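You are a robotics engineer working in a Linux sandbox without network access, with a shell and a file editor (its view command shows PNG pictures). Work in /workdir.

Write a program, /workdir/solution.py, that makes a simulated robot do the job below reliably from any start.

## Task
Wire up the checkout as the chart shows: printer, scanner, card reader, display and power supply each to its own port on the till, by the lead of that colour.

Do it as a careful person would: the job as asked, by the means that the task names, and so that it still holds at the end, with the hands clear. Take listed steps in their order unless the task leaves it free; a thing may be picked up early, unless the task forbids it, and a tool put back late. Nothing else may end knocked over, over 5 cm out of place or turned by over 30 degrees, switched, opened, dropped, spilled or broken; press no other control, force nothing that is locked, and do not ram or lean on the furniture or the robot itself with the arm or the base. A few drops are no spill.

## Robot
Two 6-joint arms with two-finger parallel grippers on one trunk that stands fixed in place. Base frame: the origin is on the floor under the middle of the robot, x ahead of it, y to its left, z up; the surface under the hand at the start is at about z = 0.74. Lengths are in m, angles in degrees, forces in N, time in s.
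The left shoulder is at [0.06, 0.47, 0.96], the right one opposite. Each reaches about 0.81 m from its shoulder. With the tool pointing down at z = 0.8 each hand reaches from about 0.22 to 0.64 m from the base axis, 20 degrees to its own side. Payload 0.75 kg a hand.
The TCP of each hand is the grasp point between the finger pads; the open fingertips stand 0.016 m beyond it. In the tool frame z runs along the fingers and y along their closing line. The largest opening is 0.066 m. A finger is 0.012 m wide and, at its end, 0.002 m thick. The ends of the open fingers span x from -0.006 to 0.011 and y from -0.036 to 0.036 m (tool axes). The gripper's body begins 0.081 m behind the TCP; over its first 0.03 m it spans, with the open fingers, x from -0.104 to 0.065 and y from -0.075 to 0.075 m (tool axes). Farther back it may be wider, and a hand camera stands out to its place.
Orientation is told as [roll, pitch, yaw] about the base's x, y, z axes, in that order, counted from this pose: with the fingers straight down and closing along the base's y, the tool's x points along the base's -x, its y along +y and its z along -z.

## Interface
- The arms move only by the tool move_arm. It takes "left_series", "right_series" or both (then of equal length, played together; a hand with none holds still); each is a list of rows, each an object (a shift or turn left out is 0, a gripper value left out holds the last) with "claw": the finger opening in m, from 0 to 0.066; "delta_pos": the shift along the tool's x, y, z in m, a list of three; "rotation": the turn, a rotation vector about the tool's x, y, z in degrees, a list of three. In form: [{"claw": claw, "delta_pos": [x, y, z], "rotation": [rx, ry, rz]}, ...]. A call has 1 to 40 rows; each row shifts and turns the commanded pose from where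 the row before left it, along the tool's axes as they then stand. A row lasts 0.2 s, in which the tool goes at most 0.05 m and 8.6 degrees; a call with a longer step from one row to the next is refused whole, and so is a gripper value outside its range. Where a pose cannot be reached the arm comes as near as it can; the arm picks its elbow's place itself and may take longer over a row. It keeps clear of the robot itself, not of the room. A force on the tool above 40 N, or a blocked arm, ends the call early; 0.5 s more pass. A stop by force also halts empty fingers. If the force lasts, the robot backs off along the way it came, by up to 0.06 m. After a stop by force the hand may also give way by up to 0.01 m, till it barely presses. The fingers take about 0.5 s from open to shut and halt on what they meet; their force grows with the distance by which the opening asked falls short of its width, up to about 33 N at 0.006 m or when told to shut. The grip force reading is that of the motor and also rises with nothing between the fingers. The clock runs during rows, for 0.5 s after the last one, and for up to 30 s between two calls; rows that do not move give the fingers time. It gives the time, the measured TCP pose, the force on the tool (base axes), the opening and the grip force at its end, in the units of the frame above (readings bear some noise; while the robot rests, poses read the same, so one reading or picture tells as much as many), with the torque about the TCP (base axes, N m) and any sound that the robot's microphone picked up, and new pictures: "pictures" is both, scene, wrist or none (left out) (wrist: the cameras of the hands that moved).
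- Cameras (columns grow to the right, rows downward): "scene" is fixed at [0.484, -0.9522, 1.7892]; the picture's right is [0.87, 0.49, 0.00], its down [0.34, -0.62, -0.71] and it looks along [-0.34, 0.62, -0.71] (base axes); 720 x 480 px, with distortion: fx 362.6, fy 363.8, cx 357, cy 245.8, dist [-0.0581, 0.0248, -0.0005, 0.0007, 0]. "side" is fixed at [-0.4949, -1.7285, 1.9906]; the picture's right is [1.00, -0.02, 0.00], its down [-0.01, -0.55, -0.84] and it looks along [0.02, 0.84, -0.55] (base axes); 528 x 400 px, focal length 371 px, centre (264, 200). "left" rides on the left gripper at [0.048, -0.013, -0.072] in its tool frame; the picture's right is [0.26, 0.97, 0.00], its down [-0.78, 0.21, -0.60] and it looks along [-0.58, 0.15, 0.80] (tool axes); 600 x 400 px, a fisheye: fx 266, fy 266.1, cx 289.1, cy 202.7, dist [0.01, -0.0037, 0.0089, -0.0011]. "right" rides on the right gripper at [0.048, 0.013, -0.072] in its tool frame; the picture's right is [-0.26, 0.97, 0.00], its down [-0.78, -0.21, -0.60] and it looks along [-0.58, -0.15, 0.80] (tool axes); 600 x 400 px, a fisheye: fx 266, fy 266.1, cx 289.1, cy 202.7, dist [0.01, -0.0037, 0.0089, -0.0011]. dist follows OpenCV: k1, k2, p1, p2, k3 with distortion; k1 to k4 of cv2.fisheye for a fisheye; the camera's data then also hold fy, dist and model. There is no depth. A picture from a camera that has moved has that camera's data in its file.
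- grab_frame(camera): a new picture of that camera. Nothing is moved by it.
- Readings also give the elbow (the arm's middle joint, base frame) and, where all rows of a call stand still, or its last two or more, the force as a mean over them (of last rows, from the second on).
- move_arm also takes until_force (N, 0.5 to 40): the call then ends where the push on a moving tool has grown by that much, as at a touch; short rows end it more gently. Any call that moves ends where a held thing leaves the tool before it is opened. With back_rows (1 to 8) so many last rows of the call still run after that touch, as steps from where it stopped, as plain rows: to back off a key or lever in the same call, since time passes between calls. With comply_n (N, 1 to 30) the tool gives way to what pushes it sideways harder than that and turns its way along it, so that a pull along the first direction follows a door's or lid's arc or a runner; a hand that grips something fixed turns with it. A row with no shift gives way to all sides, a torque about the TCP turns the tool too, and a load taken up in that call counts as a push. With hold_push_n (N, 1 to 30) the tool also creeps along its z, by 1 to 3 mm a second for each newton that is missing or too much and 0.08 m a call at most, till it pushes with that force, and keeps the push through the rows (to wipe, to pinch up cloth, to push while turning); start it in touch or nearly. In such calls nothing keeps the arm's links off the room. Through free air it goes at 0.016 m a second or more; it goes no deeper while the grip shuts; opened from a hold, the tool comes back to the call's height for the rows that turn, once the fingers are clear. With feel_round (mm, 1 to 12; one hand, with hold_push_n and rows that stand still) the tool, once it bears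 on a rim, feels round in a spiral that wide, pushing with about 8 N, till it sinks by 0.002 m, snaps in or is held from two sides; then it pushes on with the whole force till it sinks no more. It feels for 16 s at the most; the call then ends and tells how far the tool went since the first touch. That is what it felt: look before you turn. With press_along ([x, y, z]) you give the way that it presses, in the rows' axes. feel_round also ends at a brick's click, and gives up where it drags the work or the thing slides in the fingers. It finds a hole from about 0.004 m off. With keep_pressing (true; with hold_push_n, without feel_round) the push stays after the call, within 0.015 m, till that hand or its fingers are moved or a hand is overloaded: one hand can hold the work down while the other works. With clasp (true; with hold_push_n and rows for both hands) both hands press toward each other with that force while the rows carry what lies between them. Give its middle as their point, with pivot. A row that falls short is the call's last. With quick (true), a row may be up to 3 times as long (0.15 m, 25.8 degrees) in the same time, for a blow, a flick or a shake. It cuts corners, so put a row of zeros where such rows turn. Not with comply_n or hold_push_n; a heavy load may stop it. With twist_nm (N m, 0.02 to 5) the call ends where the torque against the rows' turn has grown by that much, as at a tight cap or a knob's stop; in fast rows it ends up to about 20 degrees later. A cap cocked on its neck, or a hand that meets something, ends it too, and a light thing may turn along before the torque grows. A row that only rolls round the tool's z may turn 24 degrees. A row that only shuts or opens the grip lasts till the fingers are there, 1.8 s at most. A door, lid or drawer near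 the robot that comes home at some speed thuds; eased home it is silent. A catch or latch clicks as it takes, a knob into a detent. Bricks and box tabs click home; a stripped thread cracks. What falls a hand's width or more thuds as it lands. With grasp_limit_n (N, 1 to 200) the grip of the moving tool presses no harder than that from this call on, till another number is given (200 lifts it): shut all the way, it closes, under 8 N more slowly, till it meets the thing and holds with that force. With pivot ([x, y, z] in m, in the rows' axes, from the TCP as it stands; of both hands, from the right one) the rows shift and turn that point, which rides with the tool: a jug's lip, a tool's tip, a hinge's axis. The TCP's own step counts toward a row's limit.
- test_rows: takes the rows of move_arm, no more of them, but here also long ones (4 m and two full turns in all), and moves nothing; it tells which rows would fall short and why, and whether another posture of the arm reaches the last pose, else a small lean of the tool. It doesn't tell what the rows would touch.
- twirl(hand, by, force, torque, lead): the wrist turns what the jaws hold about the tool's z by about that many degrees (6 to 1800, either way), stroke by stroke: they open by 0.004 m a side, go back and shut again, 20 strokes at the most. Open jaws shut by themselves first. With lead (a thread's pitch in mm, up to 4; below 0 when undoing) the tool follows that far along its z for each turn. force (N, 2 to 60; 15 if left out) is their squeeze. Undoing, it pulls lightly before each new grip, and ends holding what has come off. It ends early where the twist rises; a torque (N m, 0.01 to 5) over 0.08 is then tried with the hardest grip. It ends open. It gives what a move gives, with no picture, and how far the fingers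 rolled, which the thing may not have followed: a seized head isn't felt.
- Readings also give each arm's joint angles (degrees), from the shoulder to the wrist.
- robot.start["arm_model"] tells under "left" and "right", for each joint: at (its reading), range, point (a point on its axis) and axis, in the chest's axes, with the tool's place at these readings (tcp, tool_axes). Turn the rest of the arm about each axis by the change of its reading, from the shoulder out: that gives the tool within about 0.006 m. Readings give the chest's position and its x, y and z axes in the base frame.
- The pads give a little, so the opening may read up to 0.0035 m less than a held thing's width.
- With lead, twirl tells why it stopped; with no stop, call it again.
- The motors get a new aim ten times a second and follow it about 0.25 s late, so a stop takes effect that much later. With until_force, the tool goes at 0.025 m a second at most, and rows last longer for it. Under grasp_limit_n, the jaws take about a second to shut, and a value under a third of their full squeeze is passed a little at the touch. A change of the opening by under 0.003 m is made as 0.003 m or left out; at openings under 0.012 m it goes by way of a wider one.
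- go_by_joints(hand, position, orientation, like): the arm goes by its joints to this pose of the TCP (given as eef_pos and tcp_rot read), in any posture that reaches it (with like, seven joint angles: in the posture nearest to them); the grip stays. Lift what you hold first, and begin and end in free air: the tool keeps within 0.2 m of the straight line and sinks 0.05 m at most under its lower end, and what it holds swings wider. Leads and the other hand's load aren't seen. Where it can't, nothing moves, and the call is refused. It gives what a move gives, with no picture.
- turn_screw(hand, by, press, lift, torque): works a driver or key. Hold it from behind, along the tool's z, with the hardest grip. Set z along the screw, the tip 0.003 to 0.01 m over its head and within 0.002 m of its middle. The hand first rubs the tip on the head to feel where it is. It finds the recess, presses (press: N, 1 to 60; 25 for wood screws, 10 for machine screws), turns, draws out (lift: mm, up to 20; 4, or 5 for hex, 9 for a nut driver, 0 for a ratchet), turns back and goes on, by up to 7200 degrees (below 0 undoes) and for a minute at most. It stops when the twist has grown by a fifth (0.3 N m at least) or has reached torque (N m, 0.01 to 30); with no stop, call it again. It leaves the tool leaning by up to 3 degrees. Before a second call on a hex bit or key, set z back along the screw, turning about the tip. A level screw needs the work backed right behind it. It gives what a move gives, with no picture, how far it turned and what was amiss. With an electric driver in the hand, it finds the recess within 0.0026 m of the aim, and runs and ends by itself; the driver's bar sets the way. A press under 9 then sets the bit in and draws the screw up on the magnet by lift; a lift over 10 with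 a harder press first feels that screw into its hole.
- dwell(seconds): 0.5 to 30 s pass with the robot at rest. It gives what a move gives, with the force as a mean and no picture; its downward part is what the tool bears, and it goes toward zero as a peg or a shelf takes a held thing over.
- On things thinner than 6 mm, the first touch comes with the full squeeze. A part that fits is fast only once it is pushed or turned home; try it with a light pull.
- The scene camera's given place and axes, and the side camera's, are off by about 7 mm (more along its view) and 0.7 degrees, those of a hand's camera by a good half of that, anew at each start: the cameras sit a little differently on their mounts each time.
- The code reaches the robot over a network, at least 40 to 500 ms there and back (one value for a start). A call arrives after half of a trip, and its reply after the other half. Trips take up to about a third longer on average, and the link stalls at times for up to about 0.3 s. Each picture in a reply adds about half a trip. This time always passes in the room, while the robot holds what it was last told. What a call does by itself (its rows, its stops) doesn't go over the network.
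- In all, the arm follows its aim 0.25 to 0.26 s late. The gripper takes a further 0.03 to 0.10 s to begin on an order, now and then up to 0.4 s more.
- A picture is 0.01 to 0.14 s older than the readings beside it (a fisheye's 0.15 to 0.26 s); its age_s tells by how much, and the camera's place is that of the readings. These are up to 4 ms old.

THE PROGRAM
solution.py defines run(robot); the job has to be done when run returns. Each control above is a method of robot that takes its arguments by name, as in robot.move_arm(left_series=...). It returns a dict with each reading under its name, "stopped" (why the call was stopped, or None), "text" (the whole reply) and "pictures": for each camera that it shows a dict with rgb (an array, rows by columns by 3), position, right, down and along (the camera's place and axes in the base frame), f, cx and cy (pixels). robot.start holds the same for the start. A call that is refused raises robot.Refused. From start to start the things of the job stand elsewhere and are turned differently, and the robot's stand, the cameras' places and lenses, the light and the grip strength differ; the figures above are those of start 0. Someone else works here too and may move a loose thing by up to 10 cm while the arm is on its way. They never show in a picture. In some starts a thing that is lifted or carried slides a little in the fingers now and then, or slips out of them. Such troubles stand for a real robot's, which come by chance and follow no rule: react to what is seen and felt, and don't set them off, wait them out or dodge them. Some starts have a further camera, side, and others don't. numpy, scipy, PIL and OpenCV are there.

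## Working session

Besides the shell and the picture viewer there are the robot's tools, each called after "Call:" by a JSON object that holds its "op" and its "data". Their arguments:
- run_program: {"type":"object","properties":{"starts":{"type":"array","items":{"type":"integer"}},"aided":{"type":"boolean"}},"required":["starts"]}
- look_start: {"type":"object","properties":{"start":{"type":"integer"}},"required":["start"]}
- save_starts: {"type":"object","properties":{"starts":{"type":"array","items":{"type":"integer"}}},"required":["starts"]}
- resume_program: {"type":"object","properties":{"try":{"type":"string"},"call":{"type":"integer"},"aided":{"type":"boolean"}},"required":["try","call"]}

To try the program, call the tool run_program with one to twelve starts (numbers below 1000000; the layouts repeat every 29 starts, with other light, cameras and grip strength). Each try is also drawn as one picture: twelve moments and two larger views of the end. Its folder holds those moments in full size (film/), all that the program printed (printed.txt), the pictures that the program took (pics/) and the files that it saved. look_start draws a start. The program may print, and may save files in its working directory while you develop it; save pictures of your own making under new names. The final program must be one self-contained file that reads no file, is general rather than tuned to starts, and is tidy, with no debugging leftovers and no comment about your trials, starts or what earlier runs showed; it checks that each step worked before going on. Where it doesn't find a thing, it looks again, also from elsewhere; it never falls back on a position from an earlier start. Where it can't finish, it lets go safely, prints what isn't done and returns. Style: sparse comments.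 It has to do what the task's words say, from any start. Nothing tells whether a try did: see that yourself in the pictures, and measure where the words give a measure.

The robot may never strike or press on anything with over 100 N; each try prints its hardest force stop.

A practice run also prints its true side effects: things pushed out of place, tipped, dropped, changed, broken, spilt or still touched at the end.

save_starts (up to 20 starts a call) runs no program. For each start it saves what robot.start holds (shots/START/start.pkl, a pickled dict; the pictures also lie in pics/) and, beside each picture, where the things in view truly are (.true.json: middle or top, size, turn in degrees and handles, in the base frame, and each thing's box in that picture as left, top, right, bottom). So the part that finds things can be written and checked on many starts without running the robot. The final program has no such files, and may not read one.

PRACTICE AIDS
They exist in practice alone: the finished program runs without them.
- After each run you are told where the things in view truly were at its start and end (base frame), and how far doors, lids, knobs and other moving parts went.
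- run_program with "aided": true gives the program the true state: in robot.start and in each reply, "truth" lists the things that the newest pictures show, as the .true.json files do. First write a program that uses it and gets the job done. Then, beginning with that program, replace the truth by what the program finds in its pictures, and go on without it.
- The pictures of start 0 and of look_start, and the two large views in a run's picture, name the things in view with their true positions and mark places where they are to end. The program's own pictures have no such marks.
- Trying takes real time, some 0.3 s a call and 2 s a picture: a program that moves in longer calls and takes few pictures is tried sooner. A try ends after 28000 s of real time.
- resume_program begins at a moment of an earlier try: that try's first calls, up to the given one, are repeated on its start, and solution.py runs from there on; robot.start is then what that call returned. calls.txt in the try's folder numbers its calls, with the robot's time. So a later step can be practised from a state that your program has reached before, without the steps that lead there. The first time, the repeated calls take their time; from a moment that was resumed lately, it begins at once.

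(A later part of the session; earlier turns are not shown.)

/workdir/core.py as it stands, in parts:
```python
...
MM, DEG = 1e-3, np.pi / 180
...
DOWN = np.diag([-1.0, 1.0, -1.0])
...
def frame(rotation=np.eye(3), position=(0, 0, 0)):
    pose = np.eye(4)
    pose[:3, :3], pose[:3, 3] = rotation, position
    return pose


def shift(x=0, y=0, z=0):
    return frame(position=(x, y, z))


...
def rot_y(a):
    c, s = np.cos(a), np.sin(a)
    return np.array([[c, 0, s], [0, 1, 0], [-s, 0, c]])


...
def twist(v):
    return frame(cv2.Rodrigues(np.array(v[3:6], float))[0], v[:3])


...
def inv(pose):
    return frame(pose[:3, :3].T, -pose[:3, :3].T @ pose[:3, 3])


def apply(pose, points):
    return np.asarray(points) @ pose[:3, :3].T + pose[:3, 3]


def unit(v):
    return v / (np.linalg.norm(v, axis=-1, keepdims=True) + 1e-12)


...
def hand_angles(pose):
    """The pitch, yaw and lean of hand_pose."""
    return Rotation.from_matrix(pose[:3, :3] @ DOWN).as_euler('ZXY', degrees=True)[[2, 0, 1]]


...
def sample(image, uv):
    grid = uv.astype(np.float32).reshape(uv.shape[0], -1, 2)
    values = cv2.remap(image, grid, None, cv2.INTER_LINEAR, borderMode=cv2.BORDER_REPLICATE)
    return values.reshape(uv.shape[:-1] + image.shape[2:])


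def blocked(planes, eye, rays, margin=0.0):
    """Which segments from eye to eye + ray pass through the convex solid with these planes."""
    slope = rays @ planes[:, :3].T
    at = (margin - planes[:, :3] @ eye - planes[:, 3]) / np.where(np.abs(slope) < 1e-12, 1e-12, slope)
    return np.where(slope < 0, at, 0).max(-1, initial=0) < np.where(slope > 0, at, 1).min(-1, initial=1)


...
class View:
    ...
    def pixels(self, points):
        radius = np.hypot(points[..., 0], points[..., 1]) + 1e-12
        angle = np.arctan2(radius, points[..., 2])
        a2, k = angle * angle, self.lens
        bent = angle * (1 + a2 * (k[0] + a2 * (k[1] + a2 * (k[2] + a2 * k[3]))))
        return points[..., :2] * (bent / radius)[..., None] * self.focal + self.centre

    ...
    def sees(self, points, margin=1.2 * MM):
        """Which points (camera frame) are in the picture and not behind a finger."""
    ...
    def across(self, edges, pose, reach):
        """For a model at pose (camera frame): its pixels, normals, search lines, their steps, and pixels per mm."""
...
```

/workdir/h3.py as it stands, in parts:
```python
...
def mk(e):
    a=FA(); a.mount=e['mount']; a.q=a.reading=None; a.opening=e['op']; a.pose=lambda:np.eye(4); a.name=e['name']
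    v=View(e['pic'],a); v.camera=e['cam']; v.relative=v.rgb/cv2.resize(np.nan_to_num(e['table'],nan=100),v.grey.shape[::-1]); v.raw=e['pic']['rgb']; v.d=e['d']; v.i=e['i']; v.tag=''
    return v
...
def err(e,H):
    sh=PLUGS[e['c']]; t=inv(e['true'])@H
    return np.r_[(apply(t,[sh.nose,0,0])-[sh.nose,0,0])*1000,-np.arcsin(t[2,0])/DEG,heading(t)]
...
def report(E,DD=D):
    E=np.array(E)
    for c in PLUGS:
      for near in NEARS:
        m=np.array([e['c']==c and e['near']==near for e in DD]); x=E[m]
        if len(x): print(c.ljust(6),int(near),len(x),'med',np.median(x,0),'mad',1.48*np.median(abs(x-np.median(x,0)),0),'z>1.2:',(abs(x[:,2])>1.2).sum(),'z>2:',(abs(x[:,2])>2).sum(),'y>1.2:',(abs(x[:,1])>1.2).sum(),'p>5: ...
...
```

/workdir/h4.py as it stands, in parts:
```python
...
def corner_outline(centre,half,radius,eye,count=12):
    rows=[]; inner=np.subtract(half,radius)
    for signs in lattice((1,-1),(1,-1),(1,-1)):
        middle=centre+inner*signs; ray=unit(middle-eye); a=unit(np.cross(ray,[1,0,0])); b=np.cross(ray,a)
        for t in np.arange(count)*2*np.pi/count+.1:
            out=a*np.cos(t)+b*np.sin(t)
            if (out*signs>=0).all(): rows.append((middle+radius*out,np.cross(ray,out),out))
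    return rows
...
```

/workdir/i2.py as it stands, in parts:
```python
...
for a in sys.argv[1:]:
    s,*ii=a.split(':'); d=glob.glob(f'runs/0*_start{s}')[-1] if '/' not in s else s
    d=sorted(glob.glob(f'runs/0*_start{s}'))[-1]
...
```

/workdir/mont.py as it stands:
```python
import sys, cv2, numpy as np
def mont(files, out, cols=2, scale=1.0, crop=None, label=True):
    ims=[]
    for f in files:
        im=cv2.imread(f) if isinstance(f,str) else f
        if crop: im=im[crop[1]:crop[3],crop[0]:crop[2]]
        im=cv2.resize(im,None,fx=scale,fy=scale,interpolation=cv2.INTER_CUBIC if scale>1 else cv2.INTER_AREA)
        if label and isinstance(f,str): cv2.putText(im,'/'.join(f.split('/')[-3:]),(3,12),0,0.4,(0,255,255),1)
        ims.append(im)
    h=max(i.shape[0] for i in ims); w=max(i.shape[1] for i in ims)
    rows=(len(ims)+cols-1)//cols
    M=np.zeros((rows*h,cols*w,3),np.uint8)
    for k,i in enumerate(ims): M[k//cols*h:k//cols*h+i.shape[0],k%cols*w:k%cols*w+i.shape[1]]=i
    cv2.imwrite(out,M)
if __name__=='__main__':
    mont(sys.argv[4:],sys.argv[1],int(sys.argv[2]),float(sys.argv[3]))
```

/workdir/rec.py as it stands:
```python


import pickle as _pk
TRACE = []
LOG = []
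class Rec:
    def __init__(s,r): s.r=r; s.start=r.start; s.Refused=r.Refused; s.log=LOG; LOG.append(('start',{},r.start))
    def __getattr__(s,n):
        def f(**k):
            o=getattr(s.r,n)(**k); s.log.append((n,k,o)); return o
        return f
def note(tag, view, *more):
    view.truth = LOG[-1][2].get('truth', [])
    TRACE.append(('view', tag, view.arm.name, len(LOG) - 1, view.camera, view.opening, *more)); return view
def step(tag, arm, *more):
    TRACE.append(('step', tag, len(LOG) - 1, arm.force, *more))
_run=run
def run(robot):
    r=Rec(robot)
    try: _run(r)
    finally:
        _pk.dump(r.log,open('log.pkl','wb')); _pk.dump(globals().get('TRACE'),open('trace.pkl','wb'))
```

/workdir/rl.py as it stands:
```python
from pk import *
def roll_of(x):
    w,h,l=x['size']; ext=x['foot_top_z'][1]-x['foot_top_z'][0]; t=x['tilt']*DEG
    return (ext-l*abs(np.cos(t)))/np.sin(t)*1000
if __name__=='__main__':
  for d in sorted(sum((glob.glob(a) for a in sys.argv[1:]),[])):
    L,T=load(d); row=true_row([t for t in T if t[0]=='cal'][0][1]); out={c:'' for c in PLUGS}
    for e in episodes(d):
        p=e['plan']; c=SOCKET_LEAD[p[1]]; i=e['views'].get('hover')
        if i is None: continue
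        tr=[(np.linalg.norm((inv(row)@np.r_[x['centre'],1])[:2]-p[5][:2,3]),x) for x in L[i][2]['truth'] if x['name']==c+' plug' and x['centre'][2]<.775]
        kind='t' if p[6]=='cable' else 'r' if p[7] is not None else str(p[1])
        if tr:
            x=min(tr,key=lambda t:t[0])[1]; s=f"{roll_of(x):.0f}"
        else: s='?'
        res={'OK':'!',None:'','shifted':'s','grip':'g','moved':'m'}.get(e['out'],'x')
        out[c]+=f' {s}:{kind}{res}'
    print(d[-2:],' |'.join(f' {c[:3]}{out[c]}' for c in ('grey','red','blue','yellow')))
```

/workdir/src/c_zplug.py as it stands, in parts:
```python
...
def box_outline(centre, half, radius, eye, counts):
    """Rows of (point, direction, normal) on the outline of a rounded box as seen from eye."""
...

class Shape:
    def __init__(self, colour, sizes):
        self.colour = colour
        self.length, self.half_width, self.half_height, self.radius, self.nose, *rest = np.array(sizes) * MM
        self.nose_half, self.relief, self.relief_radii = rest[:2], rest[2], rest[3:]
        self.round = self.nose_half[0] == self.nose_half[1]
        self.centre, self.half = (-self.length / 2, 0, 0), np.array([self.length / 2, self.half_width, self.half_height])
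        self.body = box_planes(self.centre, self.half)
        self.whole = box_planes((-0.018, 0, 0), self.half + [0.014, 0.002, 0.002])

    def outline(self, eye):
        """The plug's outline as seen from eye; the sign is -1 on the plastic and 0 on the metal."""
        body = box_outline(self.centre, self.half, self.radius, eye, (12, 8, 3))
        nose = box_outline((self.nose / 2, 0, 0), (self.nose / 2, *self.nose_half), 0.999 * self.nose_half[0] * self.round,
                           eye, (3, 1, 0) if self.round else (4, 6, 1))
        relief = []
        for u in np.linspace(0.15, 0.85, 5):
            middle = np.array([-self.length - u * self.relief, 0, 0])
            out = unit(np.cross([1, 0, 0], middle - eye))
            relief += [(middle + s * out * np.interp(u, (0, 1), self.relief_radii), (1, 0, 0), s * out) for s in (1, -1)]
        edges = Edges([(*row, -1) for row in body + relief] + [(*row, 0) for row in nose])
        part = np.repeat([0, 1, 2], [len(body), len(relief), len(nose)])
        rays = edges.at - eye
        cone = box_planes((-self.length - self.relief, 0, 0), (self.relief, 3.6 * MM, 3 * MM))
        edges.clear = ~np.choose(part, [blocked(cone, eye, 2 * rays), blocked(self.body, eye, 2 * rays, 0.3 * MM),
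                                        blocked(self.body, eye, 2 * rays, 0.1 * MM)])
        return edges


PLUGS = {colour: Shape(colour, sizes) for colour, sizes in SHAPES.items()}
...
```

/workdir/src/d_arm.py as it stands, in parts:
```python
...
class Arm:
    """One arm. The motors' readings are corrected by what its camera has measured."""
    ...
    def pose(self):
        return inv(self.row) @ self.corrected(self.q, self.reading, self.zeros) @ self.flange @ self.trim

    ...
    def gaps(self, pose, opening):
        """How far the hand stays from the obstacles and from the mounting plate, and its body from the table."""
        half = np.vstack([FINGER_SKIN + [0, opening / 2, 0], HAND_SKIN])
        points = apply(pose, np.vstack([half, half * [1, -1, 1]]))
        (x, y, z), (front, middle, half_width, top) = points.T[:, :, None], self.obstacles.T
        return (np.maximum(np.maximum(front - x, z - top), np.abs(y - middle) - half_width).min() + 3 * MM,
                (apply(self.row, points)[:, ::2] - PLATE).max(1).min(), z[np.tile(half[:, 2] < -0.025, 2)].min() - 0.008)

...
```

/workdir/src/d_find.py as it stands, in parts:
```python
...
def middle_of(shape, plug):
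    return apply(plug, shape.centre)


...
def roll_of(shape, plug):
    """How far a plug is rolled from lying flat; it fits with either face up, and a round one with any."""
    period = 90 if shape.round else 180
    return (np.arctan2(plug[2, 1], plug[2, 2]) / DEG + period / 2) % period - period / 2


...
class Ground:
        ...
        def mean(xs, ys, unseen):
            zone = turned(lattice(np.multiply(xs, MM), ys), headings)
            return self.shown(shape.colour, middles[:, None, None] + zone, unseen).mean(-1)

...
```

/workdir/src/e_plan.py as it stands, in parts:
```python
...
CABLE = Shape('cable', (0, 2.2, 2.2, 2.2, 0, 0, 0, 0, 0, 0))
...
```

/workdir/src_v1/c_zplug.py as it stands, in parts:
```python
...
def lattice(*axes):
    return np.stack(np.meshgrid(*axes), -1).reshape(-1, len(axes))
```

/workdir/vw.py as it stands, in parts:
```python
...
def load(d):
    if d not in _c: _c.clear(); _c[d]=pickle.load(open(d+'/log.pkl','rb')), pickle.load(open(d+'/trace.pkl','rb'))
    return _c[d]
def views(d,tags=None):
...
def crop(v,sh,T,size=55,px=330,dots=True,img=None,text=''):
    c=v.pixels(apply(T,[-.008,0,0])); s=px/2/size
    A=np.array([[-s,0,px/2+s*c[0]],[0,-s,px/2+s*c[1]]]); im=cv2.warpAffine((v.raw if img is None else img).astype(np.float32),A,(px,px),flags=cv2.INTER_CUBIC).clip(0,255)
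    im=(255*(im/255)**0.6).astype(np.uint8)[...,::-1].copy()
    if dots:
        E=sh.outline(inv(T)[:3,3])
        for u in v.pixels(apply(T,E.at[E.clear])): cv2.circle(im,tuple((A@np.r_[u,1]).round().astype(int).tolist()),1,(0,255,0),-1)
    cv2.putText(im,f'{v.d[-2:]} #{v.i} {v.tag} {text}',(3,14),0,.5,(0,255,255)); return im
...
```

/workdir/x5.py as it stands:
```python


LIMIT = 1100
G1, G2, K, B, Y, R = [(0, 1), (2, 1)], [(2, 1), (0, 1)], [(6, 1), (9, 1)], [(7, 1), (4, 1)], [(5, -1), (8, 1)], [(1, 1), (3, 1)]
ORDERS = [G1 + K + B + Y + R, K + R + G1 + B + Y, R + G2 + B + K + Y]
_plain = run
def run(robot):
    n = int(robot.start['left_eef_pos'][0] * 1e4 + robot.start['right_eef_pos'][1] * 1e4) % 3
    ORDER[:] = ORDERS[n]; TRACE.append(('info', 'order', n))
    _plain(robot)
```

```bash
cd /workdir; cp -r src src_v4; cat g9.py g11.py; cat ev3.py | head -50; ls -la *.pkl
```

```text
# collect close views with truth extents
from rl import *
import copy
def slim(v):
    v=copy.copy(v); v.rgb=v.grey=None; v.arm=dict(mount=v.arm.mount,row=v.arm.row,name=v.arm.name); return v
def fat(v):
    v=copy.copy(v); a=FA(); a.__dict__.update(v.arm); v.arm=a; v.rgb=cv2.GaussianBlur(v.raw.astype(np.float32),(0,0),.7); v.grey=v.rgb.mean(2); v.relative=None; return v
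if __name__=='__main__':
  out=[]
  for d in sorted(sum((glob.glob(a) for a in sys.argv[2:]),[])):
    V={v.i:slim(v) for v in views(d,['hover','close'])}; last=None
    for e in episodes(d):
        p=e['plan']; c=SOCKET_LEAD[p[1]]
        if p[6]=='cable' or 'close' not in e['views']: continue
        v=V[e['views']['close']]; pose=v.more[1]; dist,x=nearest(fat(v),c,pose)
        if last is not None and np.linalg.norm((last-pose)[:2,3])<.004: continue
        last=pose
        if dist>.02: x=None
        out.append((c,v,V[e['views']['hover']],pose,x,e['o'],p[2],e['g']))
  pickle.dump(out,open(sys.argv[1],'wb')); print(len(out))
from g9 import *
import time
def rest(shape,x,y,head,roll=0,pitch=0,lift=0):
    R=rot_z(head*DEG)@rot_y(pitch*DEG)@rot_x(roll*DEG)
    return frame(R,(x,y,np.abs(R[2])@shape.half+lift))@shift(shape.length/2)
def roll_pitch(p):
    y,pi,r=Rotation.from_matrix(p[:3,:3]).as_euler('ZYX',degrees=True); return (r+90)%180-90,pi
def fit(view,like,shape,plug,roll,pitch=0):
    mid=apply(plug,shape.centre); eye=view.camera[:3,3]
    p=rest(shape,*mid[:2],heading(plug),roll,pitch); z=apply(p,shape.centre)[2]
    mid=eye+(mid-eye)*(z-eye[2])/(mid-eye)[2]
    p=rest(shape,*mid[:2],heading(plug),roll,pitch); level=p[:3,:3].T@rot_z(heading(plug)*DEG)
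    steps=np.arange(-3,3.1)*MM
    _,pose=search_plug(view,like,shape,inv(view.camera)@p,lattice(steps,steps,[0])@level.T,[np.r_[0,0,0,level[:,2]*a*DEG] for a in (-6,-3,0,3,6)])
    pose,met,sought=track_plug(view,like,shape,pose,np.r_[2,2,2,5,3,3],(5,3,2))
    edges=shape.outline(inv(pose)[:3,3])
    uv,normal,strength=plug_edges(view,like,edges,pose,2,shape.colour=='grey')
    r=view.misfit(apply(pose,edges.at),uv,normal); vis=edges.clear&view.sees(apply(pose,edges.at),.2*MM)
    good=strength/(strength+4)*np.exp(-.5*(r/.8)**2)
    metal=edges.sign==0
    return view.camera@pose,good[vis&~metal].mean() if (vis&~metal).any() else 0,good[vis&metal].mean() if (vis&metal).any() else 0
if __name__=='__main__':
    D=pickle.load(open('close.pkl','rb')); ims=[]; bad=0; N=0
    for n,(c,v,h,pose,x,o,hold,g) in enumerate(D):
        if x is None or c=='black': continue
        r=roll_of(x); v=fat(v); sh=PLUGS[c]; like=likeness(v,c); t=time.time()
        F=[fit(v,like,sh,pose,ro,pi) for ro,pi in [(r,0) for r in range(-80,91,20)]+[(0,15),(0,-15)]]
        p,a,b=max(F,key=lambda f:f[1]+.4*f[2]); ro,pi=roll_pitch(p); ext=2000*(sh.half_width*abs(np.sin(ro*DEG))+sh.half_height*abs(np.cos(ro*DEG)))
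        N+=1
        if r>2000*sh.half_height+2 or abs(ext-r)>2:
            bad+=abs(ext-r)>2
            T=inv(v.camera)@p
            im=crop(v,sh,T,0.035*266/np.linalg.norm(T[:3,3]),200,dots=True,text=f'{n}')
            low=(apply(p,sh.centre)[2]-np.abs(p[2,:3])@sh.half)*1000
            cv2.putText(im,f"e{r:.0f}/{ext:.0f} t{90-x['tilt']:.0f}/{pi:.0f} z{(x['foot_top_z'][0]-.74)*1000:.0f}/{low:.0f}",(3,195),0,.45,(0,0,255))
            cv2.putText(im,f"r{ro:.0f} {a:.2f} {b:.2f}",(3,180),0,.45,(0,0,255) if abs(ext-r)>2 else (255,0,0)); ims.append(im)
    print(N,len(ims),bad,time.time()-t); mont(ims[:48],'v/a.png',8)
from ev import *
R=pickle.load(open('ev.pkl','rb'))
np.set_printoptions(precision=2)
print(len(R), {d for r in R for d in [r[1]]})
from collections import defaultdict
G=defaultdict(list)
for r in R: G[r[1],r[2],r[4]].append(r)
rows=defaultdict(list)
for k,rs in G.items():
    hits=[r for r in rs if r[0]=='hit']
    for r in rs:
        lab=r[0]
        if lab=='hit':
            for o in hits:
                if np.linalg.norm((apply(o[11],[-.015,0,0])-apply(r[11],[-.015,0,0]))[:2])<.02 and abs(wrap(heading(o[11])-heading(r[11])))>90 and o[8]+o[7]>r[8]+r[7]: lab='rev'
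        rows[k[2]].append((lab,r[9],r[12]))
for grp in (('red','blue','yellow'),('grey',),('black',)):
    X=np.array([np.r_[f,s] for c in grp for l,s,f in rows[c] if l!='near']); Y=np.array([l=='hit' for c in grp for l,s,f in rows[c] if l!='near'])
    for lab in ('hit','rev','near','false'):
        Z=np.array([f for c in grp for l,s,f in rows[c] if l==lab])
        if len(Z): print(grp[0],lab,len(Z),*np.percentile(Z,[5,50,95],axis=0).T)
    m,s=X.mean(0),X.std(0)+1e-6; Z=np.c_[(X-m)/s,np.ones(len(X))]; w=np.zeros(Z.shape[1])
    for _ in range(30):
        p=1/(1+np.exp(-Z@w)); w-=np.linalg.solve(Z.T*(p*(1-p))@Z+3*np.eye(len(w)),Z.T@(p-Y)+3*w)
    print(' w',w[:-1]/s,'b',w[-1]-w[:-1]@(m/s),'err',((p>.5)&~Y).sum(),((p<.5)&Y).sum())
print('share score fill rough light noselike nosebright taillike taildark side')
-rw-r--r-- 1 agent agent      3576 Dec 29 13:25 ba3.pkl
-rw-r--r-- 1 agent agent 384089326 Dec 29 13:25 ba_views.pkl
-rw-r--r-- 1 agent agent 318224681 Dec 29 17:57 close.pkl
-rw-r--r-- 1 agent agent    299694 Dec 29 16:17 ev.pkl
-rw-r--r-- 1 agent agent 106289293 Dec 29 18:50 hand2.pkl
-rw-r--r-- 1 agent agent      4117 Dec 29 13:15 mounts.pkl
-rw-r--r-- 1 agent agent     12776 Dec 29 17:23 plate.pkl
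-rw-r--r-- 1 agent agent    871592 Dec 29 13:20 poses.pkl
```

```bash
cd /workdir; python - <<'E'
import re
s=open('src/c_zplug.py').read()
s=s.replace('''class Shape:
''','''def corner_outline(centre, half, radius, eye):
    """The same for its corners."""
    rows = []
    for signs in lattice(*[(1, -1)] * 3):
        middle = centre + (half - radius) * signs
        ray = unit(middle - eye)
        outs = Rotation.from_rotvec(np.arange(5, 360, 20)[:, None] * DEG * ray).apply(unit(np.cross(ray, [1, 0, 0])))
        rows += [(middle + radius * out, np.cross(ray, out), out) for out in outs[(outs * signs >= 0).all(1)]]
    return rows


class Shape:
''')
s=s.replace('''    def outline(self, eye):
        """The plug's outline as seen from eye; the sign is -1 on the plastic and 0 on the metal."""
        body = box_outline(self.centre, self.half, self.radius, eye, (12, 8, 3))
''','''    def outline(self, eye, corners=False):
        """The plug's outline as seen from eye; the sign is -1 on the plastic and 0 on the metal."""
        body = box_outline(self.centre, self.half, self.radius, eye, (12, 6, 3) if corners else (12, 8, 3))
        if corners:
            body += corner_outline(self.centre, self.half, self.radius, eye)
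''')
s=s.replace('''blocked(self.body, eye, 2 * rays, 0.3 * MM),
                                        blocked(self.body, eye, 2 * rays, 0.1 * MM)])''','''blocked(self.body, eye, 2 * rays, (-0.8 if corners else 0.3) * MM),
                                        blocked(self.body, eye, 2 * rays, (-0.6 if corners else 0.1) * MM)])''')
s+='''

def crests(view):
    """The picture's gradient tensor, scaled to about 1 along the crest of any edge, faint or strong."""
    dx, dy = (cv2.Sobel(view.rgb, -1, *order) / 8 for order in ((1, 0), (0, 1)))
    tensor = np.stack([dx * dx, dx * dy, dy * dy], -1).mean(2)
    steepest = cv2.dilate(np.sqrt(tensor[..., 0] + tensor[..., 2]), cv2.getStructuringElement(cv2.MORPH_ELLIPSE, (5, 5)))
    return tensor / (steepest[..., None] + 2) ** 2


def outline_scores(view, crest, shape, pose, shifts):
    """How well a plug's outline lies on edges, for each shift of this pose (camera frame)."""
    edges = shape.outline(inv(pose)[:3, 3], True)
    use = edges.clear & view.sees(apply(pose, edges.at), 0)
    u, v = view.across(edges, pose, 1)[1][use].T
    tensor = sample(crest, view.pixels(apply(pose, edges.at[use]) + shifts[:, None]))
    return np.sum(np.sqrt(np.sum(tensor * np.c_[u * u, 2 * u * v, v * v], -1).clip(0, 1)) - 0.3, 1)


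def fit_held(view, shape, held):
    """Where a plug sits between the pads (tool frame), given where it was; and how well its outline shows there."""
    mount, crest = view.arm.mount, crests(view)
    middle, pitch = apply(held, shape.centre) * [1, 0, 1], np.arctan2(-held[2, 0], -held[0, 0])
    ray = unit((middle - mount[:3, 3]) * [1, 0, 1])

    def placed(move, tilt):
        return frame(DOWN @ rot_y(tilt * DEG - pitch), middle + move) @ shift(shape.length / 2)

    moves, tilts = lattice(np.arange(-7, 7.1, 1 / 3), np.arange(-8, 8.1)) @ [ray[::-1] * [1, 0, -1], ray] * MM, np.arange(-20, 21, 2)
    scores = np.array([outline_scores(view, crest, shape, inv(mount) @ placed(0, tilt), moves @ mount[:3, :3]) for tilt in tilts])
    along, _, up = (moves @ held[:3, :3]).T / MM
    odds = scores - 1.5 * np.log(1 + (along / 2) ** 2 + up ** 2 + (tilts[:, None] / 3) ** 2)
    weights = np.exp((odds - odds.max()) / 0.3)
    weights /= weights.sum()
    return placed(weights.sum(0) @ moves, weights.sum(1) @ tilts), np.sum(weights * scores)
'''
open('src/c_zplug.py','w').write(s)
E
./build.sh x5.py rec.py; cat > h8.py <<'E'
from h3 import *
def good(e):
    sh=PLUGS[e['c']]; return 2*sh.half_width-1.7*MM<e['op']<2*sh.half_width-.4*MM and abs(e['true'][1,0])<.05 and -5<pitch(e['true'])<46
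def canon(e):
    H=e['true']; return frame(DOWN@rot_y(round(pitch(H))*DEG),apply(H,[-.015,0,0])*[1,0,1])@shift(.015)
DD=[e for e in D if good(e)]
rng=np.random.default_rng(0); E=[]; last=None; SS=[]; N=[]
for e in DD:
    sh=PLUGS[e['c']]; big=1+2*(rng.random()<.15); nz=rng.normal(size=3)*big
    prior=canon(e)@shift(-.015)@twist([nz[0]*1.3*MM,0,nz[1]*.9*MM,0,nz[2]*2.5*DEG,0])@shift(.015)
    if e['near'] and last is not None and last[0]['true'] is e['true']: prior=last[1]
    H,s=fit_held(mk(e),sh,prior); last=e,H; E.append(err(e,H)); SS.append(s)
    if len(E)%4==0:
        N.append((e['c'],fit_held(mk(e),sh,prior@shift(-.015)@frame(rot_y(np.pi))@shift(.015))[1]))
report(E,DD); E=np.array(E); SS=np.array(SS)
for c in PLUGS:
    m=np.array([e['c']==c for e in DD]); print(c,np.percentile(SS[m],[0,2,10,50,90]),'bad',np.sort(SS[m&(abs(E[:,2])>1.6)]),'rev',np.percentile([s for k,s in N if k==c],[10,50,90]))
E
python h8.py
```

```text
grey   0 57 med [-0.3 -0.1  0.4  0.  -0.2] mad [0.6 0.6 0.4 0.9 0.6] z>1.2: 5 z>2: 1 y>1.2: 3 p>5: 1
grey   1 62 med [-0.3 -0.   0.5  0.2  0. ] mad [0.6 0.6 0.4 0.9 0.5] z>1.2: 9 z>2: 3 y>1.2: 4 p>5: 3
red    0 81 med [ 0.4 -0.   0.1  0.1 -0.5] mad [0.5 0.3 0.5 0.7 0.4] z>1.2: 1 z>2: 0 y>1.2: 0 p>5: 0
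red    1 85 med [ 0.2  0.   0.3 -0.1 -0.5] mad [0.5 0.3 0.4 0.7 0.5] z>1.2: 1 z>2: 0 y>1.2: 0 p>5: 0
blue   0 65 med [-0.2  0.3 -0.1  0.8 -0.1] mad [0.4 0.4 0.6 1.  0.5] z>1.2: 4 z>2: 1 y>1.2: 0 p>5: 1
blue   1 67 med [-0.3  0.3 -0.1  0.8 -0.1] mad [0.5 0.4 0.5 0.6 0.4] z>1.2: 0 z>2: 0 y>1.2: 1 p>5: 0
yellow 0 47 med [ 0.4  0.3 -0.2  0.6  0. ] mad [0.4 0.3 0.5 1.  0.4] z>1.2: 2 z>2: 0 y>1.2: 1 p>5: 0
yellow 1 47 med [ 0.4  0.3 -0.2  0.7  0. ] mad [0.4 0.3 0.4 0.8 0.4] z>1.2: 0 z>2: 0 y>1.2: 1 p>5: 0
black  0 42 med [ 0.1  0.3  0.3  0.4 -0.1] mad [0.6 0.4 0.4 0.7 0.4] z>1.2: 3 z>2: 1 y>1.2: 0 p>5: 0
black  1 43 med [ 0.1  0.3  0.3  0.4 -0.1] mad [0.6 0.4 0.3 0.6 0.4] z>1.2: 1 z>2: 0 y>1.2: 0 p>5: 0
grey [ 7.2  8.6 15.9 21.3 26. ] bad [ 7.8  8.2 10.4 13.  15.9 22.6] rev [ 7.1 10.8 16. ]
red [10.7 14.4 18.3 22.1 25.1] bad [14.2] rev [ 9.  11.8 13.8]
blue [ 8.1 10.9 14.4 22.5 27.1] bad [10.7 29.6] rev [ 9.2 12.9 14.3]
yellow [13.8 15.  18.3 22.5 25.2] bad [] rev [12.8 15.3 17.2]
black [ 3.8  6.9  8.3 13.9 17.8] bad [ 9.9 17.1] rev [ 5.7  7.  10.3]
```

```bash
cd /workdir; python tr.py vgoc runs/016_start60:68:90 runs/016_start64:226:310 runs/016_start65:490:540 runs/016_start66:305:344 runs/016_start61:480:540 runs/016_start58:595:640; cat > c1.py <<'E'
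from an13c import *
ims=[]; tags=sys.argv.pop(1).split(',')
for a in sys.argv[1:]:
    s,*ii=a.split(':'); d=sorted(glob.glob(f'runs/0*_start{s}'))[-1]
    V=list(views(d,tags))
    for i in ii:
        v=[v for v in V if v.i>=int(i)][0]
        c,p=v.more[:2]; sh=PLUGS.get(c,CABLE); T=inv(v.camera)@p
        im=crop(v,sh,T,0.055*266/np.linalg.norm(T[:3,3]),300,dots=c!='cable')
        tr=[x for x in v.truth if x['name']==c+' plug']
        if tr:
            x=min(tr,key=lambda x:np.linalg.norm(apply(inv(v.arm.row),x['centre'])-p[:3,3]))
            cv2.putText(im,f"z{(x['foot_top_z'][0]-.74)*1000:.0f}-{(x['foot_top_z'][1]-.74)*1000:.0f} t{x['tilt']} est z{middle_of(sh,p)[2]*1000:.1f} dip{-np.arcsin(p[2,0])/DEG:.0f} r{roll_of(sh,p):.0f}",(3,290),0,.5,(0,0,255))
        ims.append(im)
mont(ims,'v/a.png',4)
E
python c1.py close 60:71 64:230:248:266:290 65:496:516:532 66:309:326 61:487 58:600
```

```text
===== runs/016_start60 [491.8  43.8 738.7] [0] 
#71 0 l-10,0,a-5 0.1 (-154,-116,-67) c0.67 >l-10,13 0.2 (-154,-116,-68r13) c0.60 g[-7.  -1.2 -9.7]C o-17.1 grip 
===== runs/016_start64 [493.7  -4.3 737.3] [1] 
#230 rel0 r-25,0,a-8 -0.3 (-86,-416,-95)->[-125.3  -50.8]-60 c0.62 >r-25,-3,T,a8 -1.2 (-88,-419,-97) c0.62 g[-2.   0.  -2.4]C o-17.1 grip 
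#248 rel0 r-25,0,a-8 -0.9 (-86,-416,-94)->[-125.3  -50.8]-60 c0.67 >r-25,-2,T,a8 -1.0 (-87,-419,-95) c0.58 g[-1.7  0.5 -2.3]C o-17.1 grip 
#266 rel0 r-25,0 -1.0 (-77,-416,-87)->[-122.3  -28.7]-30 c0.67 >r-25,-2,T,a8 -1.1 (-79,-419,-89) c0.59 g[-2.4  0.  -5.8]C o-17.1 grip 
#285 rel0 r-25,0,a-8 -1.0 (-73,-415,-84)->[-125.3  -50.8]-60 c0.64 >r-35,-1,T,a-8 -1.4 (-74,-419,-86) c0.61 g[-2.3 -2.3 -4.2]C o-1.3 o-1.3 
#311 tug0 r-12,0 1.3 (-121,-266,-75)->[-199.2   -0.5]-30 
===== runs/016_start65 [490.3  42.6 736.6] [0] 
#496 rel7 r-12,1 -0.7 (-218,-75,72)->[-119.5  -89.2]60 c0.62 >l-25,-2,T -0.7 (-219,-74,71) c0.44 g[-8.1  0.7 -8.8]C o-15.0 grip 
#516 rel7 r-12,1 -0.7 (-206,-78,67)->[-119.5  -29.2]60 c0.61 >r-12,-2 -0.7 (-205,-78,67) g[ -4.8  -0.4 -11. ]C o-15.0 grip 
#532 7 r-15,0 0.9 (-188,-85,66) c0.76 >r-15,0 0.6 (-189,-84,65) g[1.  0.1 1.3]C o-1.0 o-1.0 o-1.0 
===== runs/016_start66 [494.6  36.8 736.4] [1] 
#309 rel0 r-12,0 -0.1 (-45,-290,-89)->[-119.5  -90.8]-60 c0.46 >r-25,-4 -0.2 (-44,-287,-90) c0.61 g[ -1.8  -1.  -11.8] o-17.1 grip 
#326 rel0 r-12,-0 -0.1 (-44,-289,-87)->[-119.5  -90.8]-60 c0.52 >r-12,3 -0.2 (-44,-287,-88) g[-0.6 -1.3  0.8] o-1.0 o-1.0 
#345 0 l-15,0 0.8 (-184,-78,-107) 
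===== runs/016_start61 [491.6  85.9 736.5] [2] 
#487 6 l-25,0,a-5 0.1 (-73,117,64) c0.43 >l-30,0 0.4 (-76,115,67) g[-4.9 -1.5 -9.5]C o-9.9 grip 
#522 6 l-30,0,a5 -0.1 (-81,120,60) c0.50 >l-25,0 0.4 (-83,119,59) g[-1.5 -0.8 -0.4]C o-0.5 o-0.5 o-0.5 
===== runs/016_start58 [498.6  36.  737.5] [1] 
#600 0 l-25,6 0.2 (-58,-116,-70) c0.35 >r-35,-1,a8 -0.4 (-54,-117,-54r-15) REL c0.46 g[-10.2   3.5  -7.2]C o-17.1 grip 
#639 0 l-25,0,a5 0.1 (-61,-115,-61) 
```

View /workdir/v/a.png

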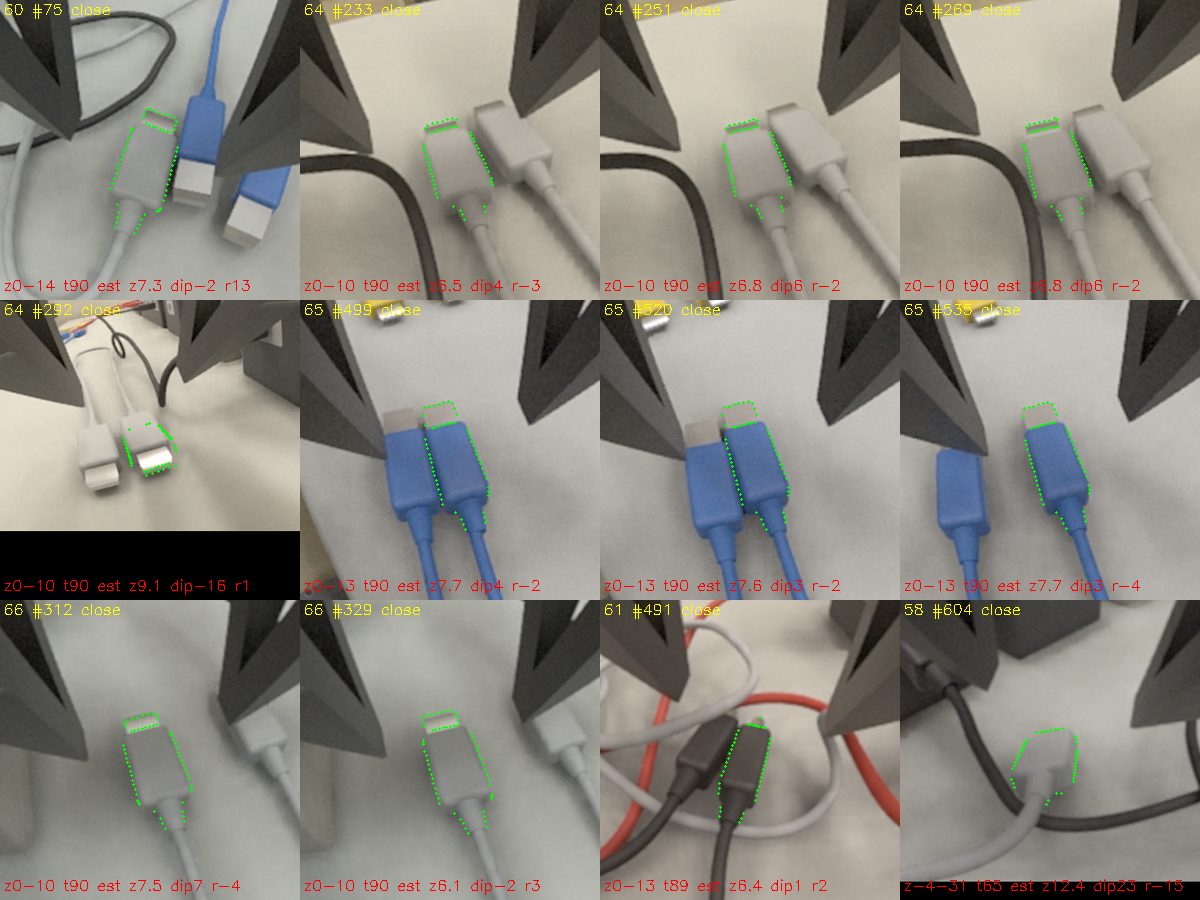

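```bash
cd /workdir; cat > st.py <<'E'
from vw import *
import glob
np.set_printoptions(precision=0,suppress=True,linewidth=250)
class FR: start=None
def arm_at(d,i,name=None):
    L,T=load(d); cal=[t for t in T if t[0]=='cal'][0]; n,k,o=L[i]
    name=name or k.get('hand') or ('left' if 'left_series' in k else 'right')
    r=FR(); r.start=o; a=Arm(r,name,1 if name=='left' else -1,[]); a.row=cal[1]; a.zeros,a.flange,a.mount=cal[2][name=='right']; return a
if __name__=='__main__':
  for d in sorted(sum((glob.glob(a) for a in sys.argv[1:]),[])):
    L,T=load(d)
    for i,(n,k,o) in enumerate(L):
        if o.get('stopped'):
            a=arm_at(d,i); p=a.pose(); b=arm_at(d,i-1,a.name).pose(); rows=k.get(a.name+'_series',[])
            if len(rows)==2 and abs(p[2,3]-.055)<.015 and p[0,3]>-.05: continue
            print(d[-2:],i,n[:2],len(rows),a.name[0],'from',b[:3,3]*1000,hand_angles(b),'at',p[:3,3]*1000,hand_angles(p),'op',round(a.opening*1000),'gaps',np.array(a.gaps(p,a.opening))*1000,'q',a.q/DEG,'F',a.force,o['stopped'][:90])
E
python st.py 'runs/016*'; python - <<'E'
from st import *
for i in range(312,322):
    d='runs/016_start66'; L,T=load(d); a=arm_at(d,i); p=a.pose(); print(i,p[:3,3]*1000,hand_angles(p),round(a.opening*1000),np.array(a.gaps(p,a.opening))*1000,a.force,a.q/DEG)
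E
```

```text
62 579 mo 8 l from [-67.  95.  79.] [ -9. -73.  -4.] at [-57.  56.  63.] [-20. -80.  -1.] op 11 gaps [ 33. 174.  76.] q [ 40.  38.  88.  19.  41. -52.] F [-1.  3. -0.] stopped in row 8 (left hand): the arm was blocked; the commanded pose is now the measured 
62 670 mo 13 l from [-149.  219.   79.] [-30. -73.  -6.] at [-99. 166.  63.] [-23. -35.  -1.] op 20 gaps [ 43. 127.  74.] q [ 39.  20. 121.  -3.  15.   7.] F [ 4. -0. -3.] stopped in row 7 (left hand): the arm was blocked; the commanded pose is now the measured 
62 689 mo 12 l from [-81. 201.  78.] [-21. -37. -10.] at [-56. 150.  57.] [-17.  -8.  -2.] op 20 gaps [ 18. 173.  71.] q [ 40.  29. 104. -14.  31.  45.] F [ 3.  0. -2.] stopped in row 7 (left hand): the arm was blocked (hand on something outside); the command
312 [ -45. -273.   43.] [-11. -89.   0.] 42 [  7. 189.  61.] [-0.  0. -1.] [ 35.  37.  89.  -8.  58. 135.]
313 [ -43. -275.   46.] [-18. -89.  -4.] 42 [  7. 196.  58.] [-1. -1. -1.] [ 36.  42.  81. -10.  70. 136.]
314 [ -43. -275.   46.] [-18. -89.  -4.] 42 [  6. 196.  58.] [-1.  0. -1.] [ 36.  42.  81. -10.  70. 136.]
315 [ -42. -272.   39.] [-29. -90.  -4.] 42 [ -5. 196.  45.] [-6. -6.  1.] [ 39.  48.  73. -16.  80. 140.]
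316 [ -43. -268.   39.] [-28. -88.  -5.] 30 [ -4. 194.  46.] [ 0.  1. -0.] [ 39.  48.  73. -16.  79. 139.]
317 [ -44. -264.   32.] [-28. -91.  -2.] 30 [ -3. 194.  40.] [-12.  -7.  10.] [ 40.  49.  73. -17.  78. 143.]
318 [ -43. -264.   32.] [-28. -91.  -2.] 0 [ -3. 194.  41.] [-13.  -7.  12.] [ 40.  49.  73. -17.  78. 143.]
319 [ -44. -264.   32.] [-28. -91.  -2.] 0 [ -3. 194.  41.] [-0.  1.  1.] [ 40.  49.  73. -17.  78. 144.]
320 [ -44. -264.   32.] [-28. -91.  -2.] 10 [ -3. 194.  41.] [ 0.  0. -1.] [ 40.  49.  73. -17.  78. 144.]
321 [ -44. -258.   91.] [-28. -91.  -2.] 10 [ 14. 193. 100.] [ 1. -0.  0.] [ 40.  44.  71. -16.  85. 141.]
```

```bash
cd /workdir; python tr.py vhaep runs/016_start60:555:600 runs/016_start63:98:130 | cut -c1-900; python - <<'E'
from st import *
for d,r in (('runs/016_start60',range(578,592)),('runs/016_start63',range(112,124))):
  for i in r:
    L,T=load(d); a=arm_at(d,i); p=a.pose(); print(i,p[:3,3]*1000,hand_angles(p),round(a.opening*1000),np.array(a.gaps(p,a.opening))*1000,a.force,a.q/DEG,(L[i][2]['stopped'] or '')[:100])
E
```

```text
===== runs/016_start60 [491.8  43.8 738.7] [0] 
#559 9 r-15,0 0.7 (-66,-4,20) >r-15,25 0.7 (-65,-2,20r25) H29/30 A[ 1.5 -2.3  1.4]55/56 a-18.9,2.7,0.3 a-15.6,2.5,0.5 a-12.6,1.4,-0.4 a-9.1,1.8,-0.1 H18/29 A[-0.1 -0.3 -0. ]43/44 a-5.6,0.3,0.1 a-4.7,-0.1,0.5 e-4.7,0.2,0.3 e-4.9,0.7,0.4 force 
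#598 9 r-15,0 0.8 (-165,-314,-91) 
===== runs/016_start63 [494.1  -7.9 736. ] [1] 
#100 9 r-10,0 0.8 (-110,-2,97) >r-10,0 0.8 (-111,-1,97) H27/30 A[ 1.6 -2.2  2.4]20/20 a-22.9,1.2,-1.5 a-23.1,1.1,-1.4 force 
#129 rel9 r-25,-1 -0.8 (-107,-333,-84)->[-121.3 -357.7]-60 
578 [ -36. -380.   58.] [-11.  -1.   0.] 11 [  4. 202.  76.] [-4.  0.  1.] [ 19.  24. 112.  -5.  35.  24.] 
579 [ -33. -381.   57.] [-11.  -1.   0.] 11 [  4. 205.  75.] [-4. -0.  1.] [ 18.  25. 112.  -6.  35.  24.] 
580 [ -30. -381.   58.] [-11.  -1.  -0.] 11 [  3. 209.  75.] [-4. -1.  2.] [ 18.  25. 111.  -6.  36.  24.] 
581 [ -29. -381.   58.] [-11.  -1.  -0.] 11 [  3. 209.  75.] [-2. -1.  0.] [ 18.  25. 111.  -6.  36.  24.] 
582 [ -26. -382.   58.] [-11.  -1.  -0.] 11 [  5. 212.  75.] [-4.  0.  1.] [ 18.  25. 110.  -6.  36.  24.] 
583 [ -25. -382.   58.] [-11.  -0.  -0.] 11 [  4. 213.  76.] [-9. -2.  3.] [ 18.  26. 109.  -5.  37.  23.] 
584 [ -25. -382.   58.] [-11.  -0.  -0.] 11 [  4. 213.  76.] [-23.  -4.   8.] [ 18.  26. 109.  -5.  37.  23.] 
585 [ -25. -382.   58.] [-11.  -0.   0.] 11 [  4. 214.  76.] [-29.  -6.   9.] [ 18.  26. 109.  -5.  37.  23.] 
586 [ -27. -378.   59.] [-10.  -2.   0.] 11 [  4. 212.  77.] [-12.  -3.   5.] [ 18.  26. 109.  -5.  37.  25.] stopped in row 2 (right hand): the force on the tool passed its limit at 40 N (the readings are from
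587 [ -27. -378.   59.] [-10.  -2.   0.] 11 [  4. 212.  77.] [-8. -2.  4.] [ 18.  26. 109.  -5.  37.  25.] 
588 [-118. -382.   57.] [-10.  -1.   0.] 11 [ 83. 121.  75.] [ 1.  1. -2.] [ 23.  15. 129.  -8.  29.  32.] 
589 [-116. -383.   24.] [-11.  -1.  -0.] 11 [ 56. 122.  42.] [1. 1. 1.] [ 23.  21. 129. -12.  22.  36.] 
590 [-116. -382.   24.] [-11.  -1.  -0.] 21 [ 56. 122.  42.] [-1.  0.  1.] [ 23.  21. 129. -12.  22.  36.] 
591 [-118. -384.   83.] [-10.   0.  -0.] 21 [ 83. 120. 101.] [ 1.  0. -0.] [ 23.  10. 129.  -7.  33.  29.] 
112 [ -52. -384.   53.] [-3. -1. -2.] 11 [  6. 194.  71.] [-3. -1.  0.] [ 12.  24. 113.  -4.  42.  17.] 
113 [ -52. -384.   53.] [-3. -1. -2.] 11 [  6. 194.  71.] [-2. -1. -0.] [ 12.  24. 113.  -4.  42.  17.] 
114 [ -45. -381.   55.] [-3. -2. -1.] 11 [  4. 201.  73.] [-5. -1. -2.] [ 12.  25. 110.  -3.  44.  17.] 
115 [ -44. -381.   55.] [-3. -2. -1.] 11 [  4. 201.  73.] [-18.  -3.   6.] [ 12.  25. 110.  -3.  44.  17.] 
116 [ -45. -381.   55.] [-2. -2. -1.] 11 [  4. 202.  73.] [-32.  -5.  11.] [ 12.  25. 110.  -3.  44.  17.] 
117 [ -47. -380.   56.] [-2. -2. -2.] 11 [  4. 200.  74.] [-11.  -2.   5.] [ 12.  25. 110.  -4.  45.  18.] stopped in row 2 (right hand): the force on the tool passed its limit at 59 N (the readings are from
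118 [ -47. -380.   56.] [-2. -2. -2.] 11 [  4. 200.  74.] [-8. -1.  5.] [ 12.  25. 110.  -4.  45.  18.] 
119 [-117. -382.   53.] [-2. -2. -2.] 11 [ 68. 129.  71.] [ 0.  0. -2.] [ 15.  17. 126.  -4.  37.  21.] 
120 [-117. -383.   23.] [-2. -2.  0.] 11 [ 43. 129.  41.] [-0. -0.  7.] [ 14.  22. 127.  -1.  30.  17.] 
121 [-117. -383.   23.] [-2. -2.  0.] 21 [ 43. 129.  42.] [ 0. -1.  1.] [ 14.  22. 127.  -2.  30.  18.] 
122 [-116. -385.   78.] [-2. -2.  0.] 21 [ 68. 130.  97.] [ 2. -0. -1.] [ 13.  12. 126.  -1.  41.  16.] 
123 [-115. -387.  136.] [-2. -1.  0.] 21 [ 67. 131. 155.] [ 0. -1. -1.] [ 13.   4. 123.  -1.  52.  15.] 
```

```bash
cd /workdir; python vw.py runs/016_start62 560 720 close,hover,down 4 0.55; python - <<'E'
import pickle
L=pickle.load(open('runs/016_start62/log.pkl','rb'))
for t in L[0][2]['truth']:
    if 'plug' not in t['name'] and 'lead' not in t['name']: print({k:v for k,v in t.items() if k not in('handles',)})
for i in (579,670,689): print(L[i][2]['stopped'])
E
```

```text
stopped in row 8 (left hand): the arm was blocked; the commanded pose is now the measured one
stopped in row 7 (left hand): the arm was blocked; the commanded pose is now the measured one
stopped in row 7 (left hand): the arm was blocked (hand on something outside); the commanded pose is now the measured one
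```

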